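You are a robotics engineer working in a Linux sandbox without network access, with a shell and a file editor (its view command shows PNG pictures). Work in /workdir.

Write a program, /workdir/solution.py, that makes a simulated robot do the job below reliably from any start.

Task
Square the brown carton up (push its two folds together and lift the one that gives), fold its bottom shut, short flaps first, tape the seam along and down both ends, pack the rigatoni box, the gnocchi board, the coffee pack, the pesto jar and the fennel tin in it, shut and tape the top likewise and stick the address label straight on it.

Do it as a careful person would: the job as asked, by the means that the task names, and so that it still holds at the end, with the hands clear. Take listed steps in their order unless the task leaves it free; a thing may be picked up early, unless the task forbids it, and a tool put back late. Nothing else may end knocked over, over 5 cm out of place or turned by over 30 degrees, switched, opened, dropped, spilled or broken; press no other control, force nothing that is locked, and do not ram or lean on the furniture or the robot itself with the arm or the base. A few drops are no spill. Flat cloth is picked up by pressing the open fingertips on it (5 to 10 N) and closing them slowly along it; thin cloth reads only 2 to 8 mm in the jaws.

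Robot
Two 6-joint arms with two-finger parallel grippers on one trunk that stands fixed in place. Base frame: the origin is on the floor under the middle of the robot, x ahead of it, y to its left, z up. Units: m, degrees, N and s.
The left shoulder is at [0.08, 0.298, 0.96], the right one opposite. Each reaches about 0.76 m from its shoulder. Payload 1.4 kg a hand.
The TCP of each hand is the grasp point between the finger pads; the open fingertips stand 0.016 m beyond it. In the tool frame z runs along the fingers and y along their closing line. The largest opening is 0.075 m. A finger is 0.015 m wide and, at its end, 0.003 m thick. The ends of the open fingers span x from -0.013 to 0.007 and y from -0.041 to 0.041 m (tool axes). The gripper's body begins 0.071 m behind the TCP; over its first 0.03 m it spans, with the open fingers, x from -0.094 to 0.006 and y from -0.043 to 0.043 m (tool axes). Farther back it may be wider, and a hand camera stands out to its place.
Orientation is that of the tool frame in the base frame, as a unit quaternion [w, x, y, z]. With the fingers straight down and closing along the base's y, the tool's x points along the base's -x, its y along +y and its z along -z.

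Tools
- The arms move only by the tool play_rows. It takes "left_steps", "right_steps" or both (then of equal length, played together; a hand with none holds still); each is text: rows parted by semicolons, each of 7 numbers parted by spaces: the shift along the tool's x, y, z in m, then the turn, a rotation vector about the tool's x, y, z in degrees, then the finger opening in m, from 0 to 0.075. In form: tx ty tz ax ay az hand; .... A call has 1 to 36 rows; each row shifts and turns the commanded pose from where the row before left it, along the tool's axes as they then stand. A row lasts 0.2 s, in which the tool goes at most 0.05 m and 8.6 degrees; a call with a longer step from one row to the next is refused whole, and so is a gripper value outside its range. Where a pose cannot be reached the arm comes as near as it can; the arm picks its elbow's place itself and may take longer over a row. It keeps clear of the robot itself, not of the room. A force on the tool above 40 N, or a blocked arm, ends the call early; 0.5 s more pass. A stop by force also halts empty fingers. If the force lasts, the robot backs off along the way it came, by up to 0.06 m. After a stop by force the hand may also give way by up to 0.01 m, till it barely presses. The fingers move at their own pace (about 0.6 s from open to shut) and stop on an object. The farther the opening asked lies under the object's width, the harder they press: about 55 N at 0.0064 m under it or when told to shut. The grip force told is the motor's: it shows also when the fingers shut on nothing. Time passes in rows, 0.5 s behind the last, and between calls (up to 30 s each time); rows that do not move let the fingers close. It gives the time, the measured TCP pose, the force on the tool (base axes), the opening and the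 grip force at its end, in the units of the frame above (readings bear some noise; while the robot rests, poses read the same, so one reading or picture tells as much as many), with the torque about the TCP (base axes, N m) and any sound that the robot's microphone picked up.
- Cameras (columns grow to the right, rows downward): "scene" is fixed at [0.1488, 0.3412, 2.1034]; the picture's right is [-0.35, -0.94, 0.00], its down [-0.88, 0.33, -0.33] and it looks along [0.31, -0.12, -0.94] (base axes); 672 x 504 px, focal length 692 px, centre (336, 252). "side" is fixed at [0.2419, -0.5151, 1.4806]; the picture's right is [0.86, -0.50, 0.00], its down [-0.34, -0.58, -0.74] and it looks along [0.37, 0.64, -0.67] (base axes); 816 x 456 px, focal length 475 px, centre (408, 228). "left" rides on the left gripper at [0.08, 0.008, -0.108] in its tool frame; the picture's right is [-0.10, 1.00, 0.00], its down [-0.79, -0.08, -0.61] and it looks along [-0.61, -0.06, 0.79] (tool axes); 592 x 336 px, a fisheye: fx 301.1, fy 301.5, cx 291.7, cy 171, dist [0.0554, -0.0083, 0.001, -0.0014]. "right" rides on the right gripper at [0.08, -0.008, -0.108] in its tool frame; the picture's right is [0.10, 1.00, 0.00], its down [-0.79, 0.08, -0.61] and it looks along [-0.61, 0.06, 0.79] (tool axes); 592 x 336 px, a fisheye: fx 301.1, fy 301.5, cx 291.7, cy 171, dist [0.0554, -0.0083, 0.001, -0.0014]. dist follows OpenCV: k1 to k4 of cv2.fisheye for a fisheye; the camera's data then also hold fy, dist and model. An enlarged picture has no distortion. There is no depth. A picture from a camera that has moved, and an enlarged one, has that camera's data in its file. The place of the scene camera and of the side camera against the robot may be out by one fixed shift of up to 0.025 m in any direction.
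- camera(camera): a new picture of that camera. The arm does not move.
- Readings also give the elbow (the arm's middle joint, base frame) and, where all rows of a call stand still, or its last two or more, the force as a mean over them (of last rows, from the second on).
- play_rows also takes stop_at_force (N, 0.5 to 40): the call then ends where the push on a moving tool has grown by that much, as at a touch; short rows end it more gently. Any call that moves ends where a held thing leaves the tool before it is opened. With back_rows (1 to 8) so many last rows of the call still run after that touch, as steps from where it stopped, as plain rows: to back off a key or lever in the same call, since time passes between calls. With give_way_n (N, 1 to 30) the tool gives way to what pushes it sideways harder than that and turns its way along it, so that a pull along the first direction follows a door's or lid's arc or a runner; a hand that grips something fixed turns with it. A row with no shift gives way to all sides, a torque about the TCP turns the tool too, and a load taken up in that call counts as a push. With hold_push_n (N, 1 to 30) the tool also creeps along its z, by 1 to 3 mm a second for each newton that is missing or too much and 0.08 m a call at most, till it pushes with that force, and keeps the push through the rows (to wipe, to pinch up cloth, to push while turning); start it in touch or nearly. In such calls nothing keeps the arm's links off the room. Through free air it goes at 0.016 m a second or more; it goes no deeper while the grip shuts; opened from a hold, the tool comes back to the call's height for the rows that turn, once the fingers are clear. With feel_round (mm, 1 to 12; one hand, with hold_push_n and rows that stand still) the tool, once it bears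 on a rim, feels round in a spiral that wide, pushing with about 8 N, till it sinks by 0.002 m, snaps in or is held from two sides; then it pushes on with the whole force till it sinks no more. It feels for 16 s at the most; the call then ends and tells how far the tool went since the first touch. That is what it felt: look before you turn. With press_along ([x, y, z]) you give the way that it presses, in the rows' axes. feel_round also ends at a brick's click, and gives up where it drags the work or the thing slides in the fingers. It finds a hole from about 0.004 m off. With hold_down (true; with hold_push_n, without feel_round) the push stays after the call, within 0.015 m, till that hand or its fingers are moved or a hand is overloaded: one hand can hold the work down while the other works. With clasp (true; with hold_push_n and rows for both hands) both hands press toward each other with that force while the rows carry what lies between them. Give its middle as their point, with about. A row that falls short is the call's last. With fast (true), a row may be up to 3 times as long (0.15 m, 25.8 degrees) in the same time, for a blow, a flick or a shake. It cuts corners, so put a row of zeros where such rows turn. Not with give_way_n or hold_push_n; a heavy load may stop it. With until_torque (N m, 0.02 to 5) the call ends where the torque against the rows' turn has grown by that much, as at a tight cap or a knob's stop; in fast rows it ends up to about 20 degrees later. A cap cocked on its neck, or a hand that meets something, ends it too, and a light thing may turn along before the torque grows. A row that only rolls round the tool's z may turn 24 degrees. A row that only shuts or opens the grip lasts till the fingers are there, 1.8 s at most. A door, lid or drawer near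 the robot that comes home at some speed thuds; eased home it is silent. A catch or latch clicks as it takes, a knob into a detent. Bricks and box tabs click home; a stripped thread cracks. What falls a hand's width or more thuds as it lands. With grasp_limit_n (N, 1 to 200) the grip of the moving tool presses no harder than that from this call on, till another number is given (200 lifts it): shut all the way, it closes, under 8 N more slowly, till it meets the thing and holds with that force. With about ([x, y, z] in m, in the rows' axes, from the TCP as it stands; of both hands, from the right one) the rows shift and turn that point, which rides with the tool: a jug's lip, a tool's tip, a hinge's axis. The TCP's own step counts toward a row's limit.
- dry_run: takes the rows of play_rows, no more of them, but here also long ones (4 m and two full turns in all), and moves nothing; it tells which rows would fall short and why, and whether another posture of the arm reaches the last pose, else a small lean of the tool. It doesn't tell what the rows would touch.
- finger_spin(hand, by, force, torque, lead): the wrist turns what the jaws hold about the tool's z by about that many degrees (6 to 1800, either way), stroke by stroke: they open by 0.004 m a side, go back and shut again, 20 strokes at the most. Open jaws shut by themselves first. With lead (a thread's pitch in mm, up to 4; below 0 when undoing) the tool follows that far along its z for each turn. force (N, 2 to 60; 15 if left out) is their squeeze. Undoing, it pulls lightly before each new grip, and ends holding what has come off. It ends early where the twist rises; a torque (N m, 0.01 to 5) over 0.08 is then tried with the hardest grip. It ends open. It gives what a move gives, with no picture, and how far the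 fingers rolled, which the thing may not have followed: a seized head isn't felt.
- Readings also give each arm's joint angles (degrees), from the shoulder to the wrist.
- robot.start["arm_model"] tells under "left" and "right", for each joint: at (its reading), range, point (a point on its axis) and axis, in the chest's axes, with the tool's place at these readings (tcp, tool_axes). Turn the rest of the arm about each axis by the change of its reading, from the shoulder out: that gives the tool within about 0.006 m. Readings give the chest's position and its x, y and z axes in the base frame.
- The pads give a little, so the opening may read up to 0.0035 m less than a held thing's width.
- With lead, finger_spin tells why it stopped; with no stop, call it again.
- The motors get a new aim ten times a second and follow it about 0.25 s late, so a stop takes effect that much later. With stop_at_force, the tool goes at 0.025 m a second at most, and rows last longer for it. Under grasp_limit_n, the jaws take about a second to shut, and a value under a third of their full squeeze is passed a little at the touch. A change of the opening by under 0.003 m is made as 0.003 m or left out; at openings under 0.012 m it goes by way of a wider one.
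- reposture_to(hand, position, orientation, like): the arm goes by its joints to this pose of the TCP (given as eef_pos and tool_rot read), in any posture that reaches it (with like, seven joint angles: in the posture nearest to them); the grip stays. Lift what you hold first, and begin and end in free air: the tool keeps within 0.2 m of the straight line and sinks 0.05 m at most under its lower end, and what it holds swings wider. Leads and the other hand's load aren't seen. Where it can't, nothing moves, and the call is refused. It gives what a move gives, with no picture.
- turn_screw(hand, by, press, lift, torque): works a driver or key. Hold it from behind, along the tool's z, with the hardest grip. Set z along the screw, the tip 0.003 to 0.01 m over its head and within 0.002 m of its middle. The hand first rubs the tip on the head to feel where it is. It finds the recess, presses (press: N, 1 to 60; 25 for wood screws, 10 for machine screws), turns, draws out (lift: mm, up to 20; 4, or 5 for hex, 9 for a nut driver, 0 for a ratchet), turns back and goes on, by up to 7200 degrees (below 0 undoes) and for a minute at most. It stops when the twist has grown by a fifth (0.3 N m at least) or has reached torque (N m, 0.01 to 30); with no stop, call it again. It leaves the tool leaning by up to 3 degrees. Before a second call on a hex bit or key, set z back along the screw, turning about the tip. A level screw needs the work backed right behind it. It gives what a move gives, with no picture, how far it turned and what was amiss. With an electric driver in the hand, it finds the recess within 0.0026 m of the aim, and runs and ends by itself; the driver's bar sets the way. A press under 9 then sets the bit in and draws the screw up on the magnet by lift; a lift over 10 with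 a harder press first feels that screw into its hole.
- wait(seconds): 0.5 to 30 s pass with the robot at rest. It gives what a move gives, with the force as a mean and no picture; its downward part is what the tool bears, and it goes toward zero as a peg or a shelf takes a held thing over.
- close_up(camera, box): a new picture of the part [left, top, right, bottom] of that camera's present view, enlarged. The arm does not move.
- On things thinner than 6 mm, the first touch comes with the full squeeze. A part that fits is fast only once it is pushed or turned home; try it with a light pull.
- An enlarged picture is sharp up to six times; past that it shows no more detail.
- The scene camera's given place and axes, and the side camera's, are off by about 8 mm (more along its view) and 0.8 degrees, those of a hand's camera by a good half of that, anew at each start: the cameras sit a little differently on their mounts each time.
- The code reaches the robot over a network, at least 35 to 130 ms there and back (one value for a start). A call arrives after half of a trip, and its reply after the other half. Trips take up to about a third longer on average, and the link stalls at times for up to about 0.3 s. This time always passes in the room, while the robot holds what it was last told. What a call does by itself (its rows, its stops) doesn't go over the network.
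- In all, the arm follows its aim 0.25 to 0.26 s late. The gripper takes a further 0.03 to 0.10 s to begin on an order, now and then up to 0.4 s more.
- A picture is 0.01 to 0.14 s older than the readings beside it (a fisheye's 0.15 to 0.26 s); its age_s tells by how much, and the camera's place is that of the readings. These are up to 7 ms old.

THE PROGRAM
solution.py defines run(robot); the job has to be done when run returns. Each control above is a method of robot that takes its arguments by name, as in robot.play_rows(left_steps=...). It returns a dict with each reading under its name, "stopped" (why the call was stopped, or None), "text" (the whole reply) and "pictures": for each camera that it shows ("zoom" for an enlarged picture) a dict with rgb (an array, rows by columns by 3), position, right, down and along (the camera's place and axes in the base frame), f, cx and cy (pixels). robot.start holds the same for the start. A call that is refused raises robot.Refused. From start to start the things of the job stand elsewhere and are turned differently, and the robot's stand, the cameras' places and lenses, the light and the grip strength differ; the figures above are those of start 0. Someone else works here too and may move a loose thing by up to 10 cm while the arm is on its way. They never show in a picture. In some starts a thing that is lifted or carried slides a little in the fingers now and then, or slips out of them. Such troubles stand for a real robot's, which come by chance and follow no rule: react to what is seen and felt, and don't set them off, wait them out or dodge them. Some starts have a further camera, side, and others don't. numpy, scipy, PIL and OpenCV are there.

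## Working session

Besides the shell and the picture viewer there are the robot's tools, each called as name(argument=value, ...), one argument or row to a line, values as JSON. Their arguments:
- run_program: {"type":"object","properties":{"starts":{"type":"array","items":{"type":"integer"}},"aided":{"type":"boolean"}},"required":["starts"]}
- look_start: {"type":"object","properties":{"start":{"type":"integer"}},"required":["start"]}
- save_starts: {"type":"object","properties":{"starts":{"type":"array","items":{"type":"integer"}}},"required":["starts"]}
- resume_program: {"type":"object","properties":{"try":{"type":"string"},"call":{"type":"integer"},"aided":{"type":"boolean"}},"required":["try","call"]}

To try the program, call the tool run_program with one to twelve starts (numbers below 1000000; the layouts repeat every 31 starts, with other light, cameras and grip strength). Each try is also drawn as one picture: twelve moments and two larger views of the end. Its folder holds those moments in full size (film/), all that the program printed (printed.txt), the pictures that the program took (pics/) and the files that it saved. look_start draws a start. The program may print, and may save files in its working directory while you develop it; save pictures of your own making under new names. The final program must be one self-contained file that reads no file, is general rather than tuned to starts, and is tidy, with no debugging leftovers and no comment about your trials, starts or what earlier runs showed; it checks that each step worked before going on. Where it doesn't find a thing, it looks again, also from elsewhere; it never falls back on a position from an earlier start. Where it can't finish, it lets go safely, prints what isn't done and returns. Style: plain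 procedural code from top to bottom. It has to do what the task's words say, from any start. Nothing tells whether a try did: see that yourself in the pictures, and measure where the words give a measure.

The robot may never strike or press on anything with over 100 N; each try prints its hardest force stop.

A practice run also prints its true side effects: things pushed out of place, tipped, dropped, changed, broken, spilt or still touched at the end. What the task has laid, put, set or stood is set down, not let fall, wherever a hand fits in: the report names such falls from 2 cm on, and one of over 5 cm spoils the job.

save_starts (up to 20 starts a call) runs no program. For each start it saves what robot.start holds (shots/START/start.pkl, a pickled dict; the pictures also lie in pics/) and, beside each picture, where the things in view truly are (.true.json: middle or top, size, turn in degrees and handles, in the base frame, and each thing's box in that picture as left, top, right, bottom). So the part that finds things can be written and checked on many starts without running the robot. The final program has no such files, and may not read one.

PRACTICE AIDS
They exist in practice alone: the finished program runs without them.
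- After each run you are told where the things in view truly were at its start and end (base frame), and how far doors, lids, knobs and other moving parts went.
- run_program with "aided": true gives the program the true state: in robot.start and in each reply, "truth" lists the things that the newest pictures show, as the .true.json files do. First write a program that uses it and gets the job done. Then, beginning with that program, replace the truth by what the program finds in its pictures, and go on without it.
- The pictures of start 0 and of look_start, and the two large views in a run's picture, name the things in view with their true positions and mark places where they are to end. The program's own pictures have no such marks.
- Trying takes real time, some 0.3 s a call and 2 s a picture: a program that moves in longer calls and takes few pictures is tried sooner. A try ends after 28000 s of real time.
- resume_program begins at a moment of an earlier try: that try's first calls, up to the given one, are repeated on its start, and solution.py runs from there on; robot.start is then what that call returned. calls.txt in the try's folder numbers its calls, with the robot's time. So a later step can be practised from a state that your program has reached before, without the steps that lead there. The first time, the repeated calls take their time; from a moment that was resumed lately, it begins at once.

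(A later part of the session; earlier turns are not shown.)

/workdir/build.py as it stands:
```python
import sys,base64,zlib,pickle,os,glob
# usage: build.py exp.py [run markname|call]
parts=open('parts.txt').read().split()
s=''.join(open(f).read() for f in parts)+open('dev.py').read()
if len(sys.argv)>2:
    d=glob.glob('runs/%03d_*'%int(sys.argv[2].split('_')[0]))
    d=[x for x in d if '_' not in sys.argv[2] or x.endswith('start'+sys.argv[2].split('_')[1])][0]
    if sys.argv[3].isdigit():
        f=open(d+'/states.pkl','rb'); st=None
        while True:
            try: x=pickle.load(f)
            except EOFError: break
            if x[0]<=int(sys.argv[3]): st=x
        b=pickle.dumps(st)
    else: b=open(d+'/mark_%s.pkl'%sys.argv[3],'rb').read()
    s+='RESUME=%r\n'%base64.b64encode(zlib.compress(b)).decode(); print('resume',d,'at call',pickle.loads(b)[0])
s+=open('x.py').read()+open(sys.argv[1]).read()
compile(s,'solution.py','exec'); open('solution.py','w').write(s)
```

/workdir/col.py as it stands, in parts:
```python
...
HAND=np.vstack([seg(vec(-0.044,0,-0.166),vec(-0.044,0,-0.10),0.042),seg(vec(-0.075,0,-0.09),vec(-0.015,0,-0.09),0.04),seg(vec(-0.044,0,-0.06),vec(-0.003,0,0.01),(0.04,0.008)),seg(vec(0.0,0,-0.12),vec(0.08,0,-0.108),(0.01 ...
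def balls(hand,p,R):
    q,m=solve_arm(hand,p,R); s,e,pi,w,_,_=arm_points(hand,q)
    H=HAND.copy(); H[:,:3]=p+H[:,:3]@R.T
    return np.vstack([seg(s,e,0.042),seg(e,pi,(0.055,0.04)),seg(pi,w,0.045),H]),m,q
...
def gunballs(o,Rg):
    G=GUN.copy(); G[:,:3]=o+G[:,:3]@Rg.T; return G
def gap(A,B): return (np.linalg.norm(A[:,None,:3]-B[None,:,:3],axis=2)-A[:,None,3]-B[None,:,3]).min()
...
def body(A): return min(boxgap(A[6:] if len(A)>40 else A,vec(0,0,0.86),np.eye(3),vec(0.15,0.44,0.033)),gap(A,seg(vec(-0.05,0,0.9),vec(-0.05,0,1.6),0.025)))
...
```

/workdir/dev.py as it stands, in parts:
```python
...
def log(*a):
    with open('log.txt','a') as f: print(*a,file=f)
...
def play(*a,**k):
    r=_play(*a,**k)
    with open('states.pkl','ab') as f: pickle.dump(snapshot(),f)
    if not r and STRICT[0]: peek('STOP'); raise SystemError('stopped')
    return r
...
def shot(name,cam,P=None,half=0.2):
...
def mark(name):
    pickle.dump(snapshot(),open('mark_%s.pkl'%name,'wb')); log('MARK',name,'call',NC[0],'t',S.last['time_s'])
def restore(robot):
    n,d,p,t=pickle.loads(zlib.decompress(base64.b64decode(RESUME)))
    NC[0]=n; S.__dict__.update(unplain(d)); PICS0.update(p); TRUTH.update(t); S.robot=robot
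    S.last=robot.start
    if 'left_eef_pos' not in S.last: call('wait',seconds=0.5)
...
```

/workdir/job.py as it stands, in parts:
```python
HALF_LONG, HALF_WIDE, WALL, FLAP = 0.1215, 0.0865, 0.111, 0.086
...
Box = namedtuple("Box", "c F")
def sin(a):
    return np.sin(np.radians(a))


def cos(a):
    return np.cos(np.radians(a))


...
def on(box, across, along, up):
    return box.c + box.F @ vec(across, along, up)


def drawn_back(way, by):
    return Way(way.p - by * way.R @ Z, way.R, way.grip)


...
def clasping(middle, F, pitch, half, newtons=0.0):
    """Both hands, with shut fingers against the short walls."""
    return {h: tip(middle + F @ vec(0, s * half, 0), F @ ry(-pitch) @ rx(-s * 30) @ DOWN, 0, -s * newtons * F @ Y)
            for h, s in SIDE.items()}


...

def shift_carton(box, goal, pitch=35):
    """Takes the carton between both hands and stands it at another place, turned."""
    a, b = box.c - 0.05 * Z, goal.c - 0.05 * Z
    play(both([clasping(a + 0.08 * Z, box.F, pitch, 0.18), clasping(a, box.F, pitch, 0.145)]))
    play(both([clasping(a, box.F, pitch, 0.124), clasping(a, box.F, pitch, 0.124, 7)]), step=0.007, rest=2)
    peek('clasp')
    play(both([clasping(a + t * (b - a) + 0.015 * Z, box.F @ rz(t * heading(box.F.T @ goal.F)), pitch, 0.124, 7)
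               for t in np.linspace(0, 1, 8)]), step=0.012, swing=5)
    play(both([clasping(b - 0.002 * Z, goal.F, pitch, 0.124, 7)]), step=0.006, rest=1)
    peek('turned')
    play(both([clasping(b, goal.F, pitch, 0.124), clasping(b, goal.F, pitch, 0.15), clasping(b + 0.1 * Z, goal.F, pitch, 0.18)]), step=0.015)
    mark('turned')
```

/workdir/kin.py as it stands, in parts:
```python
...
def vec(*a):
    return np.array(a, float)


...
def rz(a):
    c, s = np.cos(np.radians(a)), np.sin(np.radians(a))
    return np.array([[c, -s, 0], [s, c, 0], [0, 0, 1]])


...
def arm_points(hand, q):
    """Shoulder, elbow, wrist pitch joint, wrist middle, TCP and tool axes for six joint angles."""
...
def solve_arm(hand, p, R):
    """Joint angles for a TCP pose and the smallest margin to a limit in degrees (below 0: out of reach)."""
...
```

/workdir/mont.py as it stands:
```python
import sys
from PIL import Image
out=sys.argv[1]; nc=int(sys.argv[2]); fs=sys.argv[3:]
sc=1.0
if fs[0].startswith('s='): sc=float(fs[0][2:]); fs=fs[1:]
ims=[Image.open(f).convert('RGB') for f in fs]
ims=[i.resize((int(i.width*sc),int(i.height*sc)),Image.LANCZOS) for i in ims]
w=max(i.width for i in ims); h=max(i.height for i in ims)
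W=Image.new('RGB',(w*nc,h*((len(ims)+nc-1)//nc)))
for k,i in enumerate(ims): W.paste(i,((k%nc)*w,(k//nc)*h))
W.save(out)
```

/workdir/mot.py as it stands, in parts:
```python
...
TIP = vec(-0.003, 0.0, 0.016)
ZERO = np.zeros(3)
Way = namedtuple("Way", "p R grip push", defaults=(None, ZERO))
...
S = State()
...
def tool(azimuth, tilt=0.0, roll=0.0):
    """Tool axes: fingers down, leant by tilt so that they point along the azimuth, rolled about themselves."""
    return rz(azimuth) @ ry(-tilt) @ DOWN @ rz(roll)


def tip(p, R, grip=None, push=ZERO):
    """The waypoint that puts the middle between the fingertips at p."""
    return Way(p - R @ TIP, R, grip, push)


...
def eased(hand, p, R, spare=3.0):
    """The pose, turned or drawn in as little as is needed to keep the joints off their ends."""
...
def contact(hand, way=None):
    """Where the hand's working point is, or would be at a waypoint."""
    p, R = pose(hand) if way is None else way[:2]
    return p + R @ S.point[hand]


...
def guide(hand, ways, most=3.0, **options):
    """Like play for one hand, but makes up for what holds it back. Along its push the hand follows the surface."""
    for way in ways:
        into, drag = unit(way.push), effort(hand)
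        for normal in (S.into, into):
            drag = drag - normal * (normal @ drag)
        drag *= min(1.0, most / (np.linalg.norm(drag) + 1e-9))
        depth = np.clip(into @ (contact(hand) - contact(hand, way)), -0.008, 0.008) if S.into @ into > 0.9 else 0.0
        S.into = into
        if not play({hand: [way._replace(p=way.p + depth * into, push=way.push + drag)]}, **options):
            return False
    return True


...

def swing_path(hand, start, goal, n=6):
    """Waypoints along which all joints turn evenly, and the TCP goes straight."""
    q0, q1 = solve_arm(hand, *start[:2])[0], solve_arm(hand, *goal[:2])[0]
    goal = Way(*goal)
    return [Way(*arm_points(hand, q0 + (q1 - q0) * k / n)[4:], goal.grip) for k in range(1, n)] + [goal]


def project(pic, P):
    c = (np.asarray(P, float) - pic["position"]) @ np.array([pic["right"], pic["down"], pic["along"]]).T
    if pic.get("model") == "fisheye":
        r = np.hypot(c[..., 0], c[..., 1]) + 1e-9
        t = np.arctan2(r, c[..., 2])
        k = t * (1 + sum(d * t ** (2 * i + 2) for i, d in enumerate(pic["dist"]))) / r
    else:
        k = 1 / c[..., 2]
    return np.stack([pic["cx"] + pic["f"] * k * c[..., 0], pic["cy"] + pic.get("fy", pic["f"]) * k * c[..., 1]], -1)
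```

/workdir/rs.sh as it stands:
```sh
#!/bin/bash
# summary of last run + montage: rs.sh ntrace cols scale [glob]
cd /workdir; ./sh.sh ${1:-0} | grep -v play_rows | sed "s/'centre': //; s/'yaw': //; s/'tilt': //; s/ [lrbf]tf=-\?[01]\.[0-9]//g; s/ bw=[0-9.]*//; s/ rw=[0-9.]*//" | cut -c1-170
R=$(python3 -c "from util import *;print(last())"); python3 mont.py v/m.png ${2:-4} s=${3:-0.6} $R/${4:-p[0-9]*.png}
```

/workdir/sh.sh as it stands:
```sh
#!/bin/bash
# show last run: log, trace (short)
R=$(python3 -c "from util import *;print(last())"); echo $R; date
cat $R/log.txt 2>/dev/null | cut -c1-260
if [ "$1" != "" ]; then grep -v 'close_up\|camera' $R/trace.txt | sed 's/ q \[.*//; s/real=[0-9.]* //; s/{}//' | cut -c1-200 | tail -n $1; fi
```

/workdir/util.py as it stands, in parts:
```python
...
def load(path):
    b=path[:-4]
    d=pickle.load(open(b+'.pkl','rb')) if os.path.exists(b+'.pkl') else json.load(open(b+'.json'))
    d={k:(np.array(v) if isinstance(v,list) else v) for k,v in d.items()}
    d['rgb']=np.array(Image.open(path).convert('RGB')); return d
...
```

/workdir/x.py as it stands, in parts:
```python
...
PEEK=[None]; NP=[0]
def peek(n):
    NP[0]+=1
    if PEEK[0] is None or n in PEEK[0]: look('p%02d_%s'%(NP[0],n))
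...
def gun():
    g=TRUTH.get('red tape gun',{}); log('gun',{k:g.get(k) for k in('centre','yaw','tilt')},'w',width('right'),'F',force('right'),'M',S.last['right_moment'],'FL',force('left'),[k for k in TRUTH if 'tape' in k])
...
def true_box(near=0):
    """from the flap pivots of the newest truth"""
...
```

```bash
cd /workdir && sed -i 's/def shift_carton(box, goal, pitch=35)/def shift_carton(box, goal, pitch=52)/' job.py && cat >> job.py <<'E'


ROLLER, ROLL_MIDDLE, HANDLE, GUN_MASS = 0.012, vec(-0.106, 0.06, 0), vec(-0.2, 0.036, -0.003), vec(-0.12, 0.045, 0)
GUN_GRASP = tool(180, -20)


def at_handle(roll, yaw, hand_yaw, up=0.0, grip=None):
    return Way(roll + rz(yaw) @ (HANDLE - ROLL_MIDDLE) + up * Z, rz(hand_yaw) @ GUN_GRASP, grip)


def gun_yaw_in_reach(roll, yaw):
    while solve_arm("right", *at_handle(roll, yaw, yaw)[:2])[0][5] < -113:
        yaw += 1
    return yaw


def fetch_gun(roll, yaw):
    """Swings the handle round to where the wrist can take it, grips it and lifts the gun."""
    held = gun_yaw_in_reach(roll, yaw)
    play({"right": swing_path("right", S.cmd["right"], at_handle(roll, yaw, held - 3, 0.2, 0.07))
          + [at_handle(roll, yaw, held - 3, up) for up in (0.05, 0)]}, rest=1)
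    play({"right": [at_handle(roll, (yaw + held) / 2, held, 0, 0.05), at_handle(roll, held, held, 0, 0.035),
                    at_handle(roll, held, held, 0, 0)]}, step=0.008, rest=4)
    S.gun = GUN_GRASP.T
    S.point["right"] = -S.gun @ HANDLE
    S.load["right"] = (4.8, S.point["right"] + S.gun @ GUN_MASS)
    play({"right": [at_handle(roll, held, held, 0.05)]}, step=0.012)
    play({"right": [at_handle(roll, held, held, 0.24)]})
    return held


def return_gun(roll, yaw, held):
    play({"right": swing_path("right", S.cmd["right"], at_handle(roll, held, held, 0.24)) + [at_handle(roll, held, held, 0.04)]}, step=0.02, swing=5)
    play({"right": [at_handle(roll, held, held, 0.0)]}, step=0.008, rest=1)
    S.point["right"], S.load["right"] = TIP, (0.0, ZERO)
    play({"right": [at_handle(roll, held, held, 0, 0.03), at_handle(roll, (yaw + held) / 2, held, 0, 0.04),
                    at_handle(roll, yaw - 4, held - 3, 0, 0.05), at_handle(roll, yaw, held - 3, 0, 0.07)]}, step=0.008, rest=1)
    play({"right": [at_handle(roll, yaw, held - 3, 0.05), at_handle(roll, yaw, held, 0.22)]})


def gun_way(box, along, up, slope, forward=0.0, down=0.0):
    """The roller's middle over the seam, with the handle raised by slope from the way that the tape is laid."""
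    nose = box.F @ vec(0, -cos(slope), -sin(slope))
    axle = -box.F @ X
    R = np.column_stack([nose, np.cross(axle, nose), axle]) @ S.gun.T
    return Way(on(box, 0, along, up) - R @ S.point["right"], R, None, box.F @ vec(0, forward, -down))


def across_seam(box, up, grip, newtons=0.0):
    return tip(on(box, 0, 0.085, up), box.F @ tool(-90, 40), grip, -newtons * Z)


def beside_seam(box, up, newtons=0.0, forward=0.0):
    return tip(on(box, 0.058, -0.045, up), tool(-100, 55), 0, box.F @ vec(0, forward, -newtons))


def roller_along(box):
    return ((contact("right") - box.c) @ box.F)[1]


def hold_flaps(box):
    play({"left": [across_seam(box, 0.1, 0.07), across_seam(box, 0.06, 0.07)]})
    play({"left": [across_seam(box, 0.04, 0.07), across_seam(box, 0.02, 0.06, 10), across_seam(box, 0.003, 0.045, 20)]}, step=0.01, rest=2)


def lay_tape(box):
    """Rolls the tape up the right wall, along the seam and down the left wall, and cuts it."""
    end = HALF_LONG + ROLLER
    play({"right": swing_path("right", S.cmd["right"], gun_way(box, -end - 0.06, 0.03, 98)) + [gun_way(box, -end - 0.02, -0.058, 98)]},
         step=0.02, swing=5, rest=1)
    peek('ready'); mark('ready')
    play({"right": [gun_way(box, -end, -0.058, 98), gun_way(box, -end + 0.003, -0.058, 98, 8)]}, step=0.006, rest=2)
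    S.into = box.F @ Y
    guide("right", [gun_way(box, roller_along(box), up, 98, 8) for up in (-0.058, -0.04, -0.022, -0.01, -0.003)], step=0.008)
    peek('wall')
    edge = roller_along(box)
    play({"right": [gun_way(box, edge, 0.002, 98, 3), gun_way(box, edge + 0.004, 0.013, 98, 1.5), gun_way(box, edge + 0.016, 0.015, 98, 2)]}, step=0.004)
    guide("right", [gun_way(box, along, 0.013, 98, 0, 8) for along in (edge + 0.019, -0.095, -0.07, -0.04, -0.01, 0.02)], step=0.012)
    peek('half'); mark('half')
    play({"left": [across_seam(box, 0.003, 0.045), across_seam(box, 0.04, 0.045), drawn_back(across_seam(box, 0.05, 0), 0.08)]}, step=0.015)
    play({"left": [beside_seam(box, 0.05)._replace(p=beside_seam(box, 0.05).p + vec(0, 0.2, 0.03))]})
    peek('leftoff')
    guide("right", [gun_way(box, along, 0.013, slope, 0, 8) for along, slope in
                    ((0.035, 90), (0.05, 80), (0.065, 70), (0.08, 60), (0.095, 50), (0.108, 43))], step=0.012, swing=5)
    peek('top'); mark('top')
    play({"left": [beside_seam(box, 0.04), beside_seam(box, 0.012)]})
    play({"left": [beside_seam(box, 0.004), beside_seam(box, 0.004, 22)]}, step=0.008)
    play({"right": [gun_way(box, 0.11, 0.014, 42, 1), gun_way(box, end + 0.008, 0.012, 42, 1), gun_way(box, end + 0.008, -0.006, 42, 0, 1)]}, step=0.005)
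    peek('over')
    play({"left": [beside_seam(box, 0.004, 22, 4)], "right": [gun_way(box, end, -0.007, 42, -8, 1)]}, step=0.006, rest=1)
    S.into = -box.F @ Y
    guide("right", [gun_way(box, roller_along(box), up, 42, -8) for up in (-0.012, -0.028, -0.045, -0.06)], step=0.008)
    peek('down'); mark('down')
E
cat > t.py <<'E'
from col import *
S.gun=GUN_GRASP.T; S.point={'right':-S.gun@HANDLE}
end=0.1335
for z in (0.937,0.854):
 for c in ((0.42,-0.12),(0.47,-0.12),(0.42,-0.16),(0.47,-0.07)):
  for a in (40,45,50):
    box=Box(vec(*c,z),rz(a)); row=[]
    for (e,u,al),L in (((-end-.06,.03,98),0),((-end,-.058,98),0),((0.02,.013,98),0),((.108,.013,43),1),((end,-.06,42),1),((end+.02,-.075,70),1)):
        w=gun_way(box,e,u,al); A,m,q=balls('right',w.p,w.R); G=gunballs(w.p+w.R@S.point['right'],w.R@S.gun); A=np.vstack([A,G])
        l=beside_seam(box,0.004) if L else across_seam(box,0.003,0.045); B,m2,_=balls('left',l.p,l.R)
        row.append('%3d/%3d/%3d/%3d'%(m,m2,gap(A,B)*1000,body(A)*1000))
    print(z,c,a,' '.join(row))
E
python3 t.py
```

```text
0.937 (0.42, -0.12) 40  20/ 63/241/148  39/ 63/202/165  56/ 63/ 36/167  35/ -3/ 11/ 93  32/ -3/  0/ 75  51/ -3/ 30/126
0.937 (0.42, -0.12) 45   0/ 63/222/123  35/ 63/202/161  50/ 63/ 36/168  39/  0/ 26/ 87  35/  0/ 26/ 66  46/  0/ 49/125
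0.937 (0.42, -0.12) 50 -21/ 62/207/121  32/ 62/202/157  45/ 62/ 36/168  43/  3/ 46/ 83  38/  3/ 52/ 58  43/  3/ 68/124
0.937 (0.47, -0.12) 40 -15/ 61/241/120  40/ 61/202/156  55/ 61/ 36/168  43/-46/  5/132  39/-46/-13/115  54/-46/ 22/153
0.937 (0.47, -0.12) 45 -36/ 61/229/118  36/ 61/202/149  49/ 61/ 36/168  47/-44/ 22/130  43/-44/ 12/109  50/-44/ 42/151
0.937 (0.47, -0.12) 50 -58/ 60/214/117  33/ 60/202/141  44/ 60/ 36/167  52/-40/ 37/130  42/-40/ 39/105  46/-40/ 61/149
0.937 (0.42, -0.16) 40   5/ 61/224/137  34/ 61/202/163  49/ 61/ 36/167  37/-20/ 23/100  32/-20/ 16/ 79  44/-20/ 43/126
0.937 (0.42, -0.16) 45 -14/ 60/201/122  31/ 60/202/159  44/ 60/ 36/168  40/-16/ 38/ 95  35/-16/ 42/ 70  41/-16/ 62/125
0.937 (0.42, -0.16) 50 -35/ 59/186/120  28/ 59/202/153  38/ 59/ 36/168  44/-13/ 53/ 96  34/-13/ 69/ 68  38/-13/ 82/124
0.937 (0.47, -0.07) 40  -3/ 62/241/122  45/ 62/202/157  62/ 62/ 36/168  41/-31/-11/121  37/-31/-35/105  60/-31/  5/153
0.937 (0.47, -0.07) 45 -25/ 63/241/119  41/ 63/202/151  56/ 63/ 36/168  45/-29/  6/121  41/-29/ -9/102  59/-29/ 24/151
0.937 (0.47, -0.07) 50 -47/ 63/240/117  38/ 63/202/144  51/ 63/ 36/167  50/-26/ 22/117  45/-26/ 17/ 97  54/-26/ 43/149
0.854 (0.42, -0.12) 40  34/ 62/241/155  39/ 62/202/162  54/ 62/ 36/167  35/ 20/ -3/ 93  32/ 20/ 14/ 24  36/ 20/ 23/ 59
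0.854 (0.42, -0.12) 45  32/ 62/241/147  35/ 62/202/159  50/ 62/ 36/167  39/ 23/ 23/ 88  35/ 23/ 39/ 20  31/ 23/ 45/ 56
0.854 (0.42, -0.12) 50  27/ 63/241/137  32/ 63/202/154  45/ 63/ 36/168  37/ 26/ 51/ 83  30/ 26/ 67/ 18  27/ 26/ 67/ 54
0.854 (0.47, -0.12) 40  33/ 72/241/139  40/ 72/202/153  55/ 72/ 36/168  43/-25/  6/125  39/-25/-23/ 64  41/-25/ 17/101
0.854 (0.47, -0.12) 45  10/ 72/241/124  36/ 72/202/147  49/ 72/ 36/168  44/-22/ 28/121  39/-22/  6/ 57  36/-22/ 38/ 98
0.854 (0.47, -0.12) 50 -12/ 72/225/105  33/ 72/202/141  44/ 72/ 36/168  38/-18/ 43/119  31/-18/ 36/ 52  31/-18/ 58/ 96
0.854 (0.42, -0.16) 40  31/ 71/241/151  34/ 71/202/161  49/ 71/ 36/166  37/  1/ 26/ 99  32/  1/ 12/ 24  29/  1/ 38/ 59
0.854 (0.42, -0.16) 45  28/ 72/239/141  31/ 72/202/157  44/ 72/ 36/167  35/  5/ 47/ 95  28/  5/ 44/ 20  25/  5/ 58/ 56
0.854 (0.42, -0.16) 50  13/ 73/218/128  28/ 73/202/152  38/ 73/ 36/168  30/  9/ 67/ 95  22/  9/ 75/ 18  21/  9/ 79/ 54
0.854 (0.47, -0.07) 40  41/ 63/241/144  45/ 63/202/154  62/ 63/ 36/168  41/ -8/-12/121  37/ -8/-37/ 64  51/ -8/  0/101
0.854 (0.47, -0.07) 45  22/ 62/241/132  41/ 62/202/149  56/ 62/ 36/168  45/ -6/  8/120  41/ -6/ -9/ 57  45/ -6/ 19/ 98
0.854 (0.47, -0.07) 50  -1/ 62/241/106  38/ 62/202/143  51/ 62/ 36/167  48/ -3/ 27/117  43/ -3/ 19/ 52  40/ -3/ 39/ 96
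```

```bash
cd /workdir && cat > t.py <<'E'
from col import *
import itertools
S.gun=GUN_GRASP.T; S.point={'right':-S.gun@HANDLE}
end=0.1335
for z in (0.937,0.854):
 for c in ((0.42,-0.12),(0.47,-0.12),(0.42,-0.17),(0.47,-0.07),(0.38,-0.15)):
  for a in (35,45):
    box=Box(vec(*c,z),rz(a)); As=[]
    for e,u,al in ((.108,.013,43),(end,-.06,42),(end+.02,-.075,70)):
        w=gun_way(box,e,u,al); A,m,q=balls('right',w.p,w.R); As+=[A,gunballs(w.p+w.R@S.point['right'],w.R@S.gun)]
    A=np.vstack(As); res=[]
    for e,az,tl,ro in itertools.product((-0.06,-0.02,0.03,0.09),(-125,-110,-95,-80,-65),(35,50,65),(-90,0,90)):
        l=tip(on(box,0.068,e,0.004),tool(az,tl,ro)); q,m=solve_arm('left',l.p,l.R)
        if m<0: continue
        B,_,_=balls('left',l.p,l.R); g=gap(A,B[:-len(HAND)].tolist()+[b for b in B[-len(HAND):] if b[3]>0.012] and np.array(B[:-len(HAND)].tolist()+[b for b in B[-len(HAND):] if b[3]>0.012]))*1000
        res.append((min(m*1.5,g),e,az,tl,ro,int(m),int(g)))
    print(z,c,a,[r[1:] for r in sorted(res)[::-1][:3]])
E
python3 t.py
```

```text
0.937 (0.42, -0.12) 35 [(0.09, -95, 65, -90, 26, 15), (0.09, -110, 65, -90, 15, 14), (0.09, -110, 65, 0, 23, 11)]
0.937 (0.42, -0.12) 45 [(-0.02, -95, 65, 0, 31, 41), (0.03, -110, 65, 0, 23, 43), (-0.02, -80, 65, 0, 45, 32)]
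0.937 (0.47, -0.12) 35 [(0.09, -95, 65, -90, 25, 13), (0.09, -95, 65, 0, 27, 3), (0.09, -95, 50, -90, 28, 1)]
0.937 (0.47, -0.12) 45 [(0.03, -95, 65, 0, 29, 31), (0.09, -95, 65, -90, 26, 27), (-0.02, -80, 65, 0, 42, 21)]
0.937 (0.42, -0.17) 35 [(0.09, -110, 65, -90, 23, 28), (0.03, -95, 65, 0, 34, 22), (0.09, -95, 65, -90, 29, 15)]
0.937 (0.42, -0.17) 45 [(-0.02, -95, 65, 0, 35, 58), (-0.02, -80, 65, 0, 49, 42), (-0.06, -80, 65, 0, 47, 41)]
0.937 (0.47, -0.07) 35 [(0.09, -95, 65, 0, 24, -3), (0.09, -95, 65, -90, 23, -5), (0.09, -80, 65, 0, 33, -6)]
0.937 (0.47, -0.07) 45 [(0.09, -95, 65, -90, 23, 27), (0.09, -95, 50, -90, 29, 21), (0.03, -95, 65, 0, 26, 17)]
0.937 (0.38, -0.15) 35 [(0.03, -110, 65, -90, 24, 29), (0.03, -110, 65, 0, 25, 29), (0.09, -110, 65, -90, 23, 28)]
0.937 (0.38, -0.15) 45 [(-0.06, -95, 65, 0, 36, 60), (-0.02, -95, 65, 0, 35, 63), (-0.02, -95, 50, 0, 40, 51)]
0.854 (0.42, -0.12) 35 [(0.09, -110, 65, -90, 23, 28), (0.09, -110, 50, -90, 28, 16), (0.09, -95, 65, -90, 26, 15)]
0.854 (0.42, -0.12) 45 [(-0.02, -95, 65, 0, 31, 43), (0.03, -110, 50, 0, 33, 37), (-0.02, -80, 65, 0, 45, 35)]
0.854 (0.47, -0.12) 35 [(0.09, -95, 65, -90, 25, 15), (0.09, -110, 65, 0, 22, 11), (0.09, -95, 50, -90, 40, 3)]
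0.854 (0.47, -0.12) 45 [(0.03, -95, 65, 0, 29, 31), (-0.02, -95, 65, 0, 30, 27), (0.09, -95, 65, -90, 26, 27)]
0.854 (0.42, -0.17) 35 [(0.09, -110, 65, -90, 23, 28), (0.03, -110, 65, 0, 25, 25), (0.09, -110, 50, -90, 30, 25)]
0.854 (0.42, -0.17) 45 [(-0.02, -95, 65, 0, 35, 62), (-0.06, -80, 65, 0, 49, 43), (-0.02, -80, 65, 0, 49, 42)]
0.854 (0.47, -0.07) 35 [(0.09, -95, 65, -90, 23, 5), (0.09, -95, 65, 0, 24, 0), (0.09, -95, 50, -90, 38, -6)]
0.854 (0.47, -0.07) 45 [(0.09, -95, 65, -90, 23, 27), (0.03, -95, 65, 0, 26, 21), (0.09, -95, 50, -90, 39, 21)]
0.854 (0.38, -0.15) 35 [(0.03, -110, 65, 0, 25, 32), (0.03, -110, 65, -90, 24, 32), (0.09, -110, 65, -90, 23, 28)]
0.854 (0.38, -0.15) 45 [(-0.02, -95, 50, 0, 47, 56), (-0.06, -95, 65, 0, 36, 61), (-0.02, -95, 65, 0, 35, 63)]
```

```bash
cd /workdir && sed -i 's/return tip(on(box, 0.058, -0.045, up), tool(-100, 55)/return tip(on(box, 0.064, 0, up), tool(-95, 65)/; s/gun_way(box, -end - 0.06, 0.03, 98))/gun_way(box, -end - 0.03, -0.02, 98))/' job.py
cat > e24.py <<'E'
def run(robot):
    restore(robot); box=true_box()
    shift_carton(box,Box(vec(0.42,-0.12,box.c[2]),rz(48)))
    play({'left':[tip(vec(0.33,0.15,1.08),tool(-42,40),0.07)]})
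    roll=vec(0.589,-0.493,0.769)+rz(10)@ROLL_MIDDLE
    S.held=fetch_gun(roll,10); log('held',S.held); gun(); mark('gun')
    box=true_box(48); hold_flaps(box); S.box=box=true_box(48); mark('hold')
    lay_tape(box)
    end=0.1335; e=roller_along(box); log('e',e)
    play({'right':[gun_way(box,e,-0.062,42,-2),gun_way(box,e+0.006,-0.066,42)]},step=0.006); peek('c0')
    for al,off,up in ((52,0.008,-0.068),(62,0.012,-0.07),(72,0.015,-0.072),(82,0.018,-0.074),(82,0.03,-0.09)):
        play({'right':[gun_way(box,e+off,up,al)]},step=0.006,swing=4); peek('c%d'%al)
    mark('cut')
E
python3 build.py e24.py 45 folded
```

```text
resume runs/045_start9 at call 52
```

resume_program(
  try="045_start9",
  call=52,
  aided=true,
)

```text
start 9: the program ran to its end; ended at 235 s after 71 calls; force stops 0; side effects: pp carton back bottom is still touched; pp gun is still touched; picture: runs/046_start9/film.png
truly, at the start (base frame, m): brown carton middle [0.41, -0.045, 0.742], turned -90.0 degrees; rigatoni box middle [0.591, 0.324, 0.761], turned 10.0 degrees; brown carton inside top [0.36, -0.045, 0.828], turned -90.0 degrees; gnocchi board middle [0.455, 0.44, 0.748], turned 12.0 degrees; coffee pack middle [0.386, 0.341, 0.76], turned -20.0 degrees; pesto jar middle [0.605, 0.144, 0.766], turned 67.0 degrees; fennel tin middle [0.623, 0.008, 0.76], turned -145.0 degrees; address label middle [0.635, -0.3, 0.815], turned -90.0 degrees; red tape gun middle [0.439, -0.466, 0.769], turned 10.0 degrees; brown carton right bottom flap middle [0.315, -0.25, 0.745], turned to -0.0 degrees (shut 90.0, open 0.0); brown carton back bottom flap middle [0.311, -0.215, 0.752], turned to 0.0 degrees (shut 90.0, open 0.0); brown carton left bottom flap middle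 [0.315, -0.01, 0.749], turned to 0.0 degrees (shut 90.0, open 0.0); brown carton right wall middle [0.41, -0.25, 0.745], turned to 2.0 degrees (shut 90.0, open 0.0); brown carton left wall middle [0.41, -0.01, 0.749], turned to 2.0 degrees (shut 90.0, open 0.0); brown carton back wall middle [0.41, -0.215, 0.752], turned to 178.0 degrees (shut 90.0, open 0.0); brown carton front bottom flap middle [0.311, -0.045, 0.742], turned to 0.0 degrees (shut 90.0, open 0.0)
truly, at the end (base frame, m): brown carton middle [0.38, -0.165, 0.878], turned -41.0 degrees; rigatoni box middle [0.591, 0.324, 0.761], turned 10.0 degrees; brown carton inside top [0.436, -0.099, 0.928], turned -41.0 degrees; gnocchi board middle [0.455, 0.44, 0.748], turned 12.0 degrees; coffee pack middle [0.386, 0.341, 0.76], turned -20.0 degrees; pesto jar middle [0.605, 0.144, 0.766], turned 67.0 degrees; fennel tin middle [0.623, 0.008, 0.76], turned -145.0 degrees; address label middle [0.635, -0.3, 0.815], turned -90.0 degrees; brown carton back bottom flap middle [0.468, -0.069, 0.933], turned to 90.3 degrees (shut 90.0, open 0.0); brown carton back wall middle [0.496, -0.036, 0.878], turned to 91.4 degrees (shut 90.0, open 0.0); red tape gun middle [0.448, -0.122, 1.097], turned -46.0 degrees; brown carton left bottom flap middle [0.378, -0.05, 0.93], turned to 90.0 degrees (shut 90.0, open 0.0); brown carton front bottom flap middle [0.408, -0.132, 0.934], turned to 90.3 degrees (shut 90.0, open 0.0); brown carton right bottom flap middle [0.498, -0.151, 0.93], turned to 90.0 degrees (shut 90.0, open 0.0); brown carton left wall middle [0.346, -0.021, 0.878], turned to 88.6 degrees (shut 90.0, open 0.0); brown carton right wall middle [0.53, -0.18, 0.878], turned to 88.6 degrees (shut 90.0,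 open 0.0)
truly, parts that move: brown carton right bottom flap turns from 90 (shut) to 0 (open) degrees: -0 at the start, -0 to 90.1 on the way, 90 at the end; brown carton back bottom flap turns from 90 (shut) to 0 (open) degrees: 0 at the start, 0 to 90.3 on the way, 90.3 at the end; brown carton left bottom flap turns from 90 (shut) to 0 (open) degrees: 0 at the start, 0 to 90.1 on the way, 90 at the end; brown carton right wall turns from 90 (shut) to 0 (open) degrees: 2 at the start, 2 to 88.8 on the way, 88.6 at the end; brown carton left wall turns from 90 (shut) to 0 (open) degrees: 2 at the start, 2 to 88.8 on the way, 88.6 at the end; brown carton back wall turns from 90 (shut) to 0 (open) degrees: 178 at the start, 91.2 to 178 on the way, 91.4 at the end; brown carton front bottom flap turns from 90 (shut) to 0 (open) degrees: 0 at the start, -1.4 to 90.3 on the way, 90.3 at the end; brown carton left top flap turns from 90 (shut) to 0 (open) degrees: 0 at the start, 0 to 0 on the way, 0 at the end
```

```bash
cd /workdir && ./rs.sh 0 5 0.6 | sed 's/[lr]bf=90.[01] //g; s/lw=[0-9.]*//'; grep -A3 '!!' runs/046_start9/trace.txt | grep '!!' | cut -c1-200 | uniq -c; grep -n '^[0-9]* play\|!!' runs/046_start9/trace.txt | grep -B1 'snap\|cut' | cut -c1-120
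```

```text
/workdir/runs/046_start9
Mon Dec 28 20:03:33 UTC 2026
box [ 0.4325 -0.043   0.937 ] 2.9 b
p01_clasp bbf=52.6 fbf=52.5 lbf=88.4  rbf=88.4 {[0.346, -0.045, 0.881], -87.0, 90}
p02_turned bbf=52.6 fbf=52.5 lbf=88.3  rbf=88.3 {[0.363, -0.185, 0.881], -41.0, 90}
EASED right call 61 [ 0.5518 -0.2537  0.9978] [ -9.  64.  14. 106.  32. -73.] 21deg 24mm
MARK turned call 61 t 124.2
EASED right call 63 [ 0.5088 -0.2971  1.0009] [-14.  54.  30.  97.  39. -38.] 12deg 0mm
EASED right call 63 [ 0.388  -0.4926  0.9699] [-42.   4. 109.  52.  74. 134.] 19deg 0mm
EASED right call 63 [ 0.5457 -0.2599  0.9982] [ -9.  64.  14. 105.  32. -67.] 20deg 19mm
EASED right call 64 [ 0.3882 -0.4928  0.9399] [-42.   6. 115.  45.  74. 134.] 19deg 0mm
EASED right call 65 [ 0.3891 -0.4936  0.7699] [-42.  30. 129.   7.  74. 131.] 16deg 0mm
EASED right call 66 [ 0.3993 -0.4923  0.8294] [-42.  20. 127.  17.  71. 131.] 16deg 0mm
EASED right call 67 [ 0.3971 -0.4904  1.0203] [-42.   4.  99.  61.  71. 131.] 16deg 0mm
held 10
gun {[0.432, -0.447, 1.008], 26.0, 5} w 0.0218 F [-1.8  2.8 -6. ] M [-0.25, 0.18, -0.03] FL [-0.1 -0.4 -0.2] ['red tape gun']
MARK gun call 67 t 143.8
box [ 0.4215 -0.1205  0.937 ] 49.5 b
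box [ 0.421  -0.1205  0.937 ] 49.5 b
MARK hold call 73 t 150.2
EASED right call 74 [ 0.4094 -0.48    1.0278] [-41.   5.  98.  60.  69. 124.] 9deg 0mm
p03_ready bbf=90.3 fbf=90.3  {[0.362, -0.185, 0.881], -41.0, 90}
MARK ready call 76 t 160.6
p04_wall bbf=90.3 fbf=90.3  {[0.36, -0.187, 0.881], -41.0, 90}
p05_half bbf=90.3 fbf=90.3  {[0.362, -0.185, 0.881], -41.0, 90}
MARK half call 91 t 188.0
p06_leftoff bbf=90.3 fbf=90.3  {[0.362, -0.185, 0.881], -41.0, 90}
p07_top bbf=90.2 fbf=90.3  {[0.362, -0.185, 0.881], -41.0, 90}
MARK top call 101 t 203.9
p08_over bbf=90.2 fbf=90.3  {[0.362, -0.185, 0.881], -41.0, 90}
p09_down bbf=90.2 fbf=90.2  {[0.362, -0.185, 0.881], -41.0, 90}
MARK down call 111 t 221.1
e 0.0112146002948935
p10_c0 bbf=90.3 fbf=90.2  {[0.362, -0.185, 0.881], -41.0, 90}
p11_c52 bbf=90.3 fbf=90.3  {[0.364, -0.184, 0.881], -41.0, 90}
p12_c62 bbf=90.3 fbf=90.3  {[0.364, -0.183, 0.881], -41.0, 90}
p13_c72 bbf=90.3 fbf=90.3  {[0.369, -0.178, 0.881], -41.0, 90}
p14_c82 bbf=90.3 fbf=90.3  {[0.377, -0.168, 0.879], -41.0, 90}
p15_c82 bbf=90.3 fbf=90.3  {[0.38, -0.165, 0.878], -41.0, 90}
MARK cut call 123 t 234.9
      2     !! None ['heard: rip']
      1     !! None ['heard: snap']
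      1     !! None ['heard: rip']
49:78 play_rows t=168.0 real=16.0 {}
51:    !! None ['heard: snap']
```

View /workdir/v/m.png

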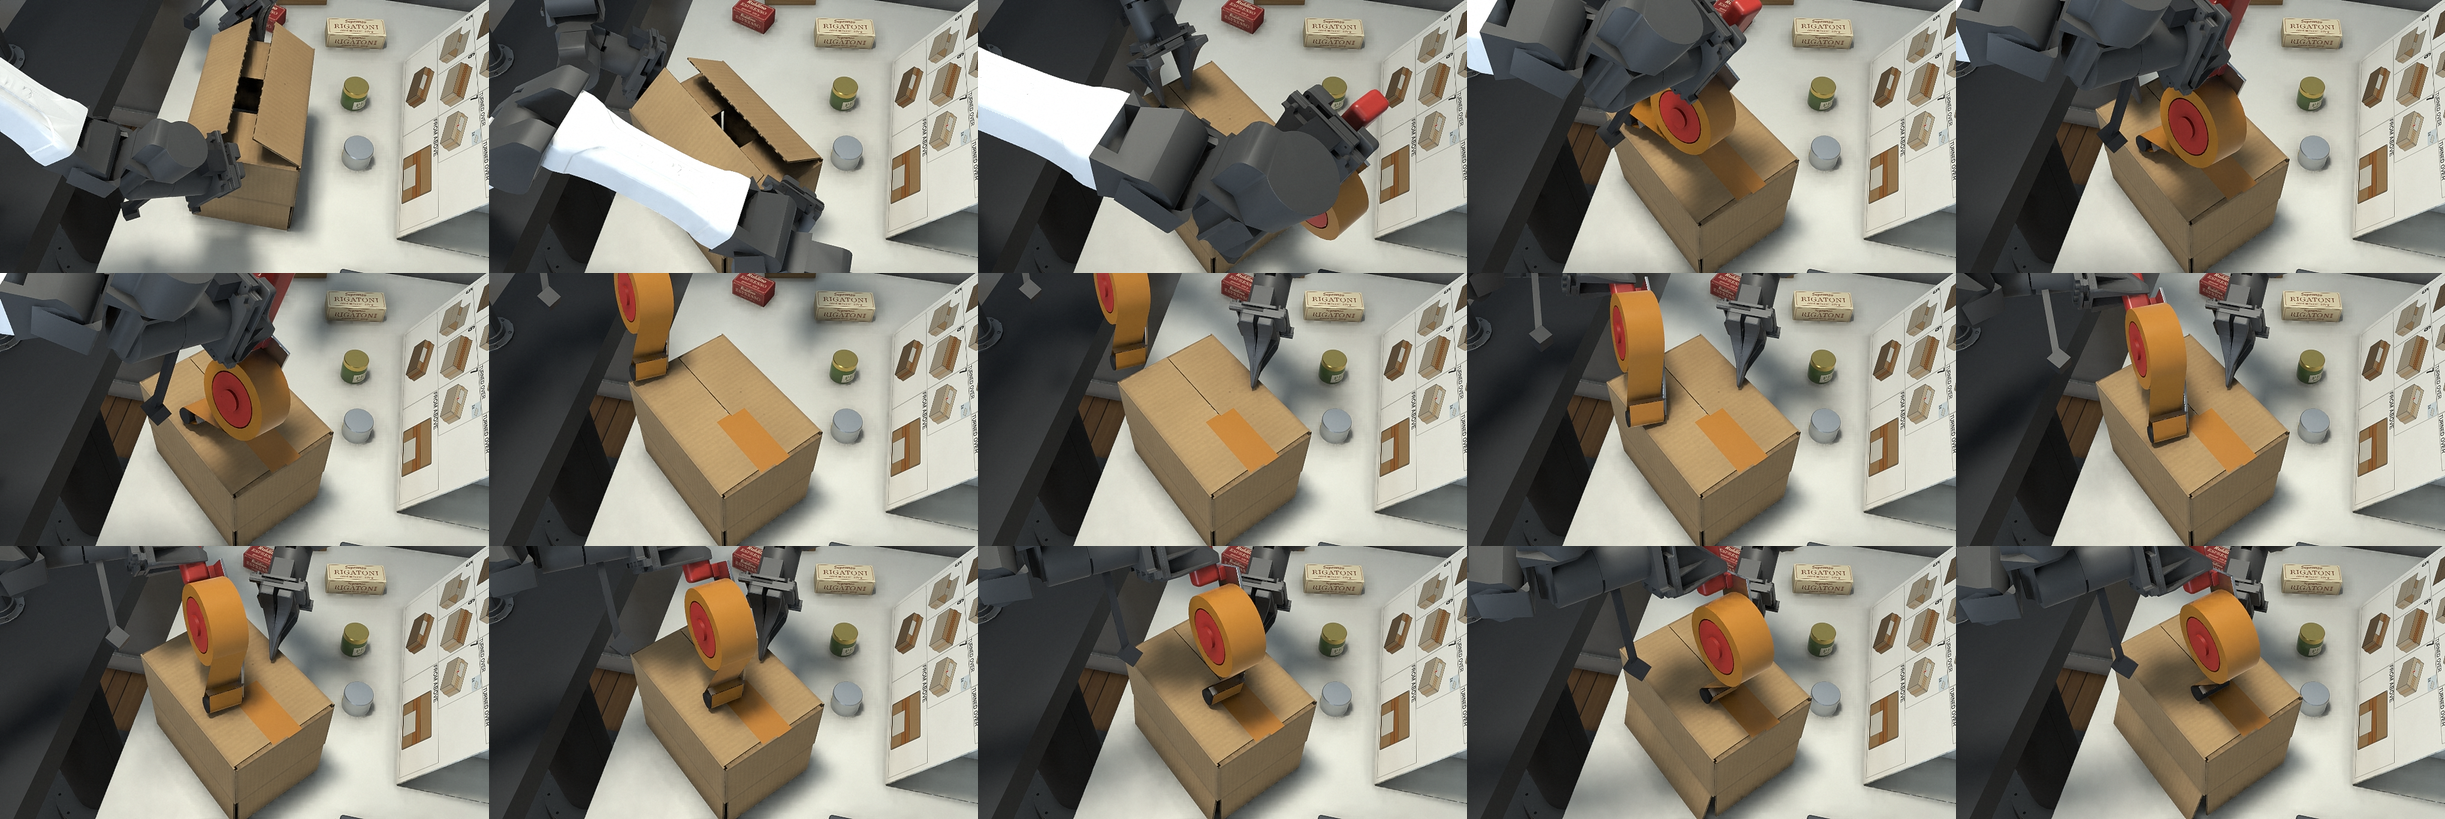

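```bash
cd /workdir && awk '/^7[4-9] |^8[0-4] |^10[3-9] |^110 /{p=1} /^8[5-9] |^9[0-9] |^10[0-2] |^11[1-9] |^12[0-9] /{p=0} p' runs/046_start9/trace.txt | sed 's/ q \[.*//; s/{}//; s/ w 0.0.*//' | grep -v close_up | cut -c1-150 | paste -sd' ' | sed 's/ \([0-9]* play_rows\)/\n\1/g; s/play_rows//g; s/  */ /g'; grep -o 'real=[0-9.]*' runs/046_start9/trace.txt | cut -c6- | paste -sd' '
```

```text
74 t=158.3 real=38.0 r cmd [ 0.489 -0.212 0.934] err [-13. 15. 15.] rot [3. 2. 0.] ff [0. 0. 0.] F [ 4. -4. 4.]
75 t=160.6 real=11.8 r cmd [ 0.538 -0.22 0.879] err [-8. 43. 55.] rot [ 9. -1. 3.] ff [0. 0. 0.] F [ 1. -3. 22.] !! None ['heard: rip']
77 t=164.3 real=14.1 r cmd [ 0.52 -0.205 0.879] err [-97. 76. 57.] rot [16. 16. 5.] ff [-6. 5. 0.] F [-2. 1. 5.] !! None ['heard: rip']
78 t=168.0 real=16.0 r cmd [ 0.427 -0.125 0.879] err [-50. 64. 56.] rot [13. 8. 4.] ff [-5. 6. -3.] F [ 6. -4. 18.] !! None ['heard: snap']
79 t=169.2 real=5.7 r cmd [ 0.421 -0.12 0.897] err [-53. 58. 43.] rot [12. 9. 4.] ff [-6. 6. -3.] F [1. 0. 6.]
80 t=170.4 real=6.6 r cmd [ 0.421 -0.12 0.915] err [-60. 47. 28.] rot [ 9. 10. 4.] ff [-6. 6. -3.] F [-0. -1. -0.]
81 t=171.7 real=6.9 r cmd [ 0.421 -0.12 0.927] err [-73. 40. 17.] rot [ 7. 12. 4.] ff [-5. 6. -3.] F [ 3. -1. -1.]
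82 t=172.8 real=5.3 r cmd [ 0.421 -0.12 0.934] err [-71. 39. 17.] rot [ 8. 12. 4.] ff [-5. 7. -2.] F [-3. 0. -6.]
84 t=178.3 real=29.0 r cmd [ 0.348 -0.058 0.952] err [ 8. -8. -5.] rot [-2. -1. -1.] ff [-2. 1. 0.] F [ 2. -4. -8.]
103 t=209.1 real=13.8 l cmd [ 0.463 -0.072 0.941] err [10. -2. -3.] rot [-0. -3. 1.] ff [ 0. 0. -22.] F [-1. 0. 19.]
104 t=213.0 real=18.0 r cmd [ 0.313 -0.029 0.931] err [-2. 1. -2.] rot [-0. 1. 0.] ff [ 0. 0. -1.] F [ 0. -0. -2.]
106 t=215.6 real=12.7 l cmd [ 0.463 -0.072 0.941] err [ 5. -2. -3.] rot [-0. -2. 1.] ff [ -3. 3. -22.] F [ 1. -0. 21.] r cmd [ 0.32 -0.034 0.93 ] err [ 17. -53. 26.] rot [-8. -5. -5.] ff [ 6. -5. -1.] F [-0. -4. -6.]
107 t=217.4 real=9.1 r cmd [ 0.356 -0.065 0.925] err [ 13. -44. 18.] rot [-7. -4. -4.] ff [ 7. -4. -2.] F [-1. 4. -2.]
108 t=218.6 real=5.2 r cmd [ 0.362 -0.07 0.909] err [ 18. -48. 28.] rot [-8. -5. -4.] ff [ 8. -4. -2.] F [0. 2. 1.]
109 t=219.8 real=5.5 r cmd [ 0.362 -0.07 0.892] err [ 26. -56. 44.] rot [-11. -8. -4.] ff [ 7. -4. -2.] F [-0. 0. 3.]
110 t=221.1 real=6.0 r cmd [ 0.362 -0.07 0.877] err [ 32. -66. 57.] rot [-14. -10. -4.] ff [ 7. -4. -3.] F [-1. 1. 7.]
1.1 1.0 7.7 8.1 1.5 16.6 5.8 1.1 9.5 6.8 16.1 5.1 9.5 6.7 8.5 1.9 1.5 10.4 15.1 1.4 1.4 38.0 11.8 1.6 14.1 16.0 5.7 6.6 6.9 5.3 1.2 29.0 6.1 21.6 5.8 7.1 6.9 6.9 2.0 16.6 12.0 1.7 7.7 7.4 7.6 8.4 7.6 8.7 1.6 12.1 13.8 18.0 1.9 12.7 9.1 5.2 5.5 6.0 1.2 16.7 2.0 9.5 1.3 9.2 1.6 8.8 1.5 9.5 1.7 8.2 1.9
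```

View /workdir/runs/046_start9/p03_ready.png

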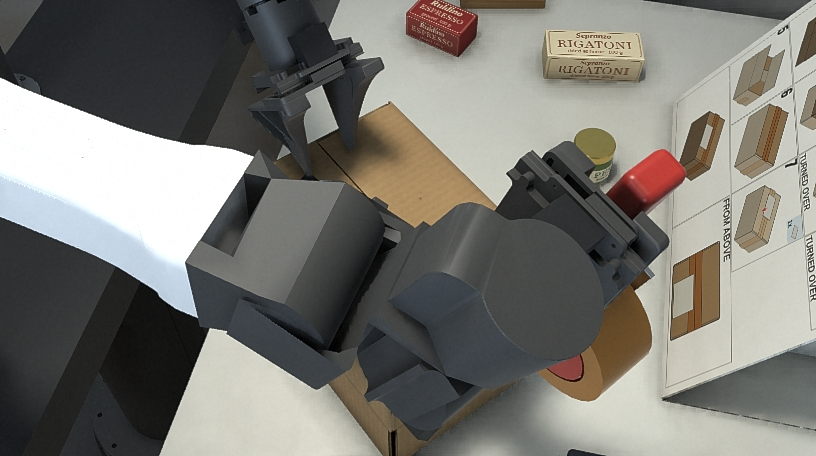

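```bash
cd /workdir && python3 - <<'E'
s=open('mot.py').read()
a=s.index('def swing_path('); b=s.index('def project(')
s=s[:a]+'''def swing_path(hand, goal, n=6):
    """Waypoints along which the joints turn evenly, while the hand's working point goes straight."""
    start = S.cmd[hand]
    q0, q1 = (solve_arm(hand, *eased(hand, *way[:2]))[0] for way in (start, goal))
    a, b = contact(hand, start), contact(hand, goal)
    turns = [arm_points(hand, q0 + (q1 - q0) * k / n)[5] for k in range(1, n)]
    return [Way(a + (b - a) * (k + 1) / n - R @ S.point[hand], R, goal.grip) for k, R in enumerate(turns)] + [goal]


def feel(hand, way, direction, far=0.03):
    """Steps from a waypoint along a direction till the working point is held back; gives how far it had got then."""
    play({hand: [way]}, rest=1)
    free = direction @ (contact(hand) - contact(hand, way))
    for depth in np.arange(0.005, far, 0.005):
        play({hand: [way._replace(p=way.p + depth * direction)]}, rest=1)
        reached = direction @ (contact(hand) - contact(hand, way))
        if depth + free - reached > 0.004:
            return reached
    return None


'''+s[b:]
s=s.replace("np.clip(into @ (contact(hand) - contact(hand, way)), -0.008, 0.008)","np.clip(into @ (contact(hand) - contact(hand, way)), -0.012, 0.012)")
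open('mot.py','w').write(s)
s=open('job.py').read()
s=s.replace('[0][5] < -113','[0][5] > 112').replace('swing_path("right", S.cmd["right"], ','swing_path("right", ')
s=s.replace("clasping(b + 0.1 * Z, goal.F, pitch, 0.18)","clasping(b + 0.08 * Z, goal.F, pitch + 10, 0.16)")
a=s.index('def lay_tape(')
s=s[:a]+'''def lay_tape(box):
    """Rolls the tape up the right wall, along the seam and down the left wall, and cuts it."""
    end, top = HALF_LONG + ROLLER, ROLLER + 0.0016
    play({"right": swing_path("right", gun_way(box, -0.09, top + 0.035, 90))}, step=0.03, swing=6)
    drop = feel("right", gun_way(box, -0.09, top + 0.012, 90), -Z)
    log('drop', drop)
    S.point["right"] = S.point["right"] + (0.012 - drop) * S.gun @ X
    play({"right": [gun_way(box, -0.09, top + 0.012, 90), gun_way(box, -end - 0.02, top + 0.01, 95),
                    gun_way(box, -end - 0.02, -0.058, 98)]}, step=0.015)
    peek('ready'); mark('ready')
    play({"right": [gun_way(box, -end, -0.058, 98), gun_way(box, -end, -0.058, 98, 8)]}, step=0.008, rest=1)
    S.into = box.F @ Y
    guide("right", [gun_way(box, roller_along(box), up, 98, 8) for up in (-0.05, -0.025, -0.008)], step=0.008)
    peek('wall')
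    edge = roller_along(box)
    log('edge', edge + end)
    box = box._replace(c=on(box, 0, edge + end, 0))
    play({"right": [gun_way(box, -end, -0.004, 98, 3), gun_way(box, -end + 0.003, top, 98, 1.5),
                    gun_way(box, -end + 0.017, top + 0.002, 98, 2)]}, step=0.005)
    guide("right", [gun_way(box, along, top, 98, 0, 8) for along in (-end + 0.02, -0.09, -0.04, 0.015)], step=0.012)
    peek('half'); mark('half')
    play({"left": [across_seam(box, 0.003, 0.045), across_seam(box, 0.04, 0.045), drawn_back(across_seam(box, 0.05, 0), 0.06),
                   beside_seam(box, 0.08)._replace(p=beside_seam(box, 0.08).p + 0.18 * Y)]}, step=0.025)
    guide("right", [gun_way(box, along, top, slope, 0, 8) for along, slope in
                    ((0.04, 85), (0.065, 70), (0.088, 55), (0.108, 43))], step=0.012, swing=5)
    peek('top'); mark('top')
    play({"left": [beside_seam(box, 0.04), beside_seam(box, 0.012)]})
    play({"left": [beside_seam(box, 0.004), beside_seam(box, 0.004, 22)]}, step=0.01)
    play({"right": [gun_way(box, 0.11, top + 0.001, 42, 1), gun_way(box, end + 0.007, top - 0.002, 42, 1),
                    gun_way(box, end + 0.007, -0.011, 42, 0, 1)]}, step=0.006, rest=1)
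    peek('over')
    play({"left": [beside_seam(box, 0.004, 22, 4)], "right": [gun_way(box, end, -0.012, 42, -8, 1)]}, step=0.007, rest=1)
    log('far wall', roller_along(box) - end)
    S.into = -box.F @ Y
    guide("right", [gun_way(box, roller_along(box), up, 42, -8) for up in (-0.02, -0.04, -0.06)], step=0.008)
    peek('down'); mark('down')
    return box
'''
open('job.py','w').write(s)
s=open('e24.py').read()
s=s.replace("    lay_tape(box)","    S.box=box=lay_tape(box)").replace("hold_flaps(box); S.box=box=true_box(48)","hold_flaps(box)")
s=s.replace("    mark('cut')","""    play({'left':[beside_seam(box,0.004),beside_seam(box,0.05),drawn_back(beside_seam(box,0.05),0.15)]})
    play({'right':[gun_way(box,e+0.04,-0.03,70),gun_way(box,e+0.04,0.06,60)]}); peek('up'); mark('cut')
    shot('left1','left'); shot('right1','right')
    return_gun(roll,10,S.held); gun(); peek('back'); shot('scene1','scene',box.c,0.3); mark('back')""")
s=s.replace("restore(robot);","restore(robot); PEEK[0]=('wall','half','top','over','down','c0','c52','c62','c72','c82','up','back','STOP');")
open('e24.py','w').write(s)
E
python3 build.py e24.py 45 folded
```

```text
resume runs/045_start9 at call 52
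```

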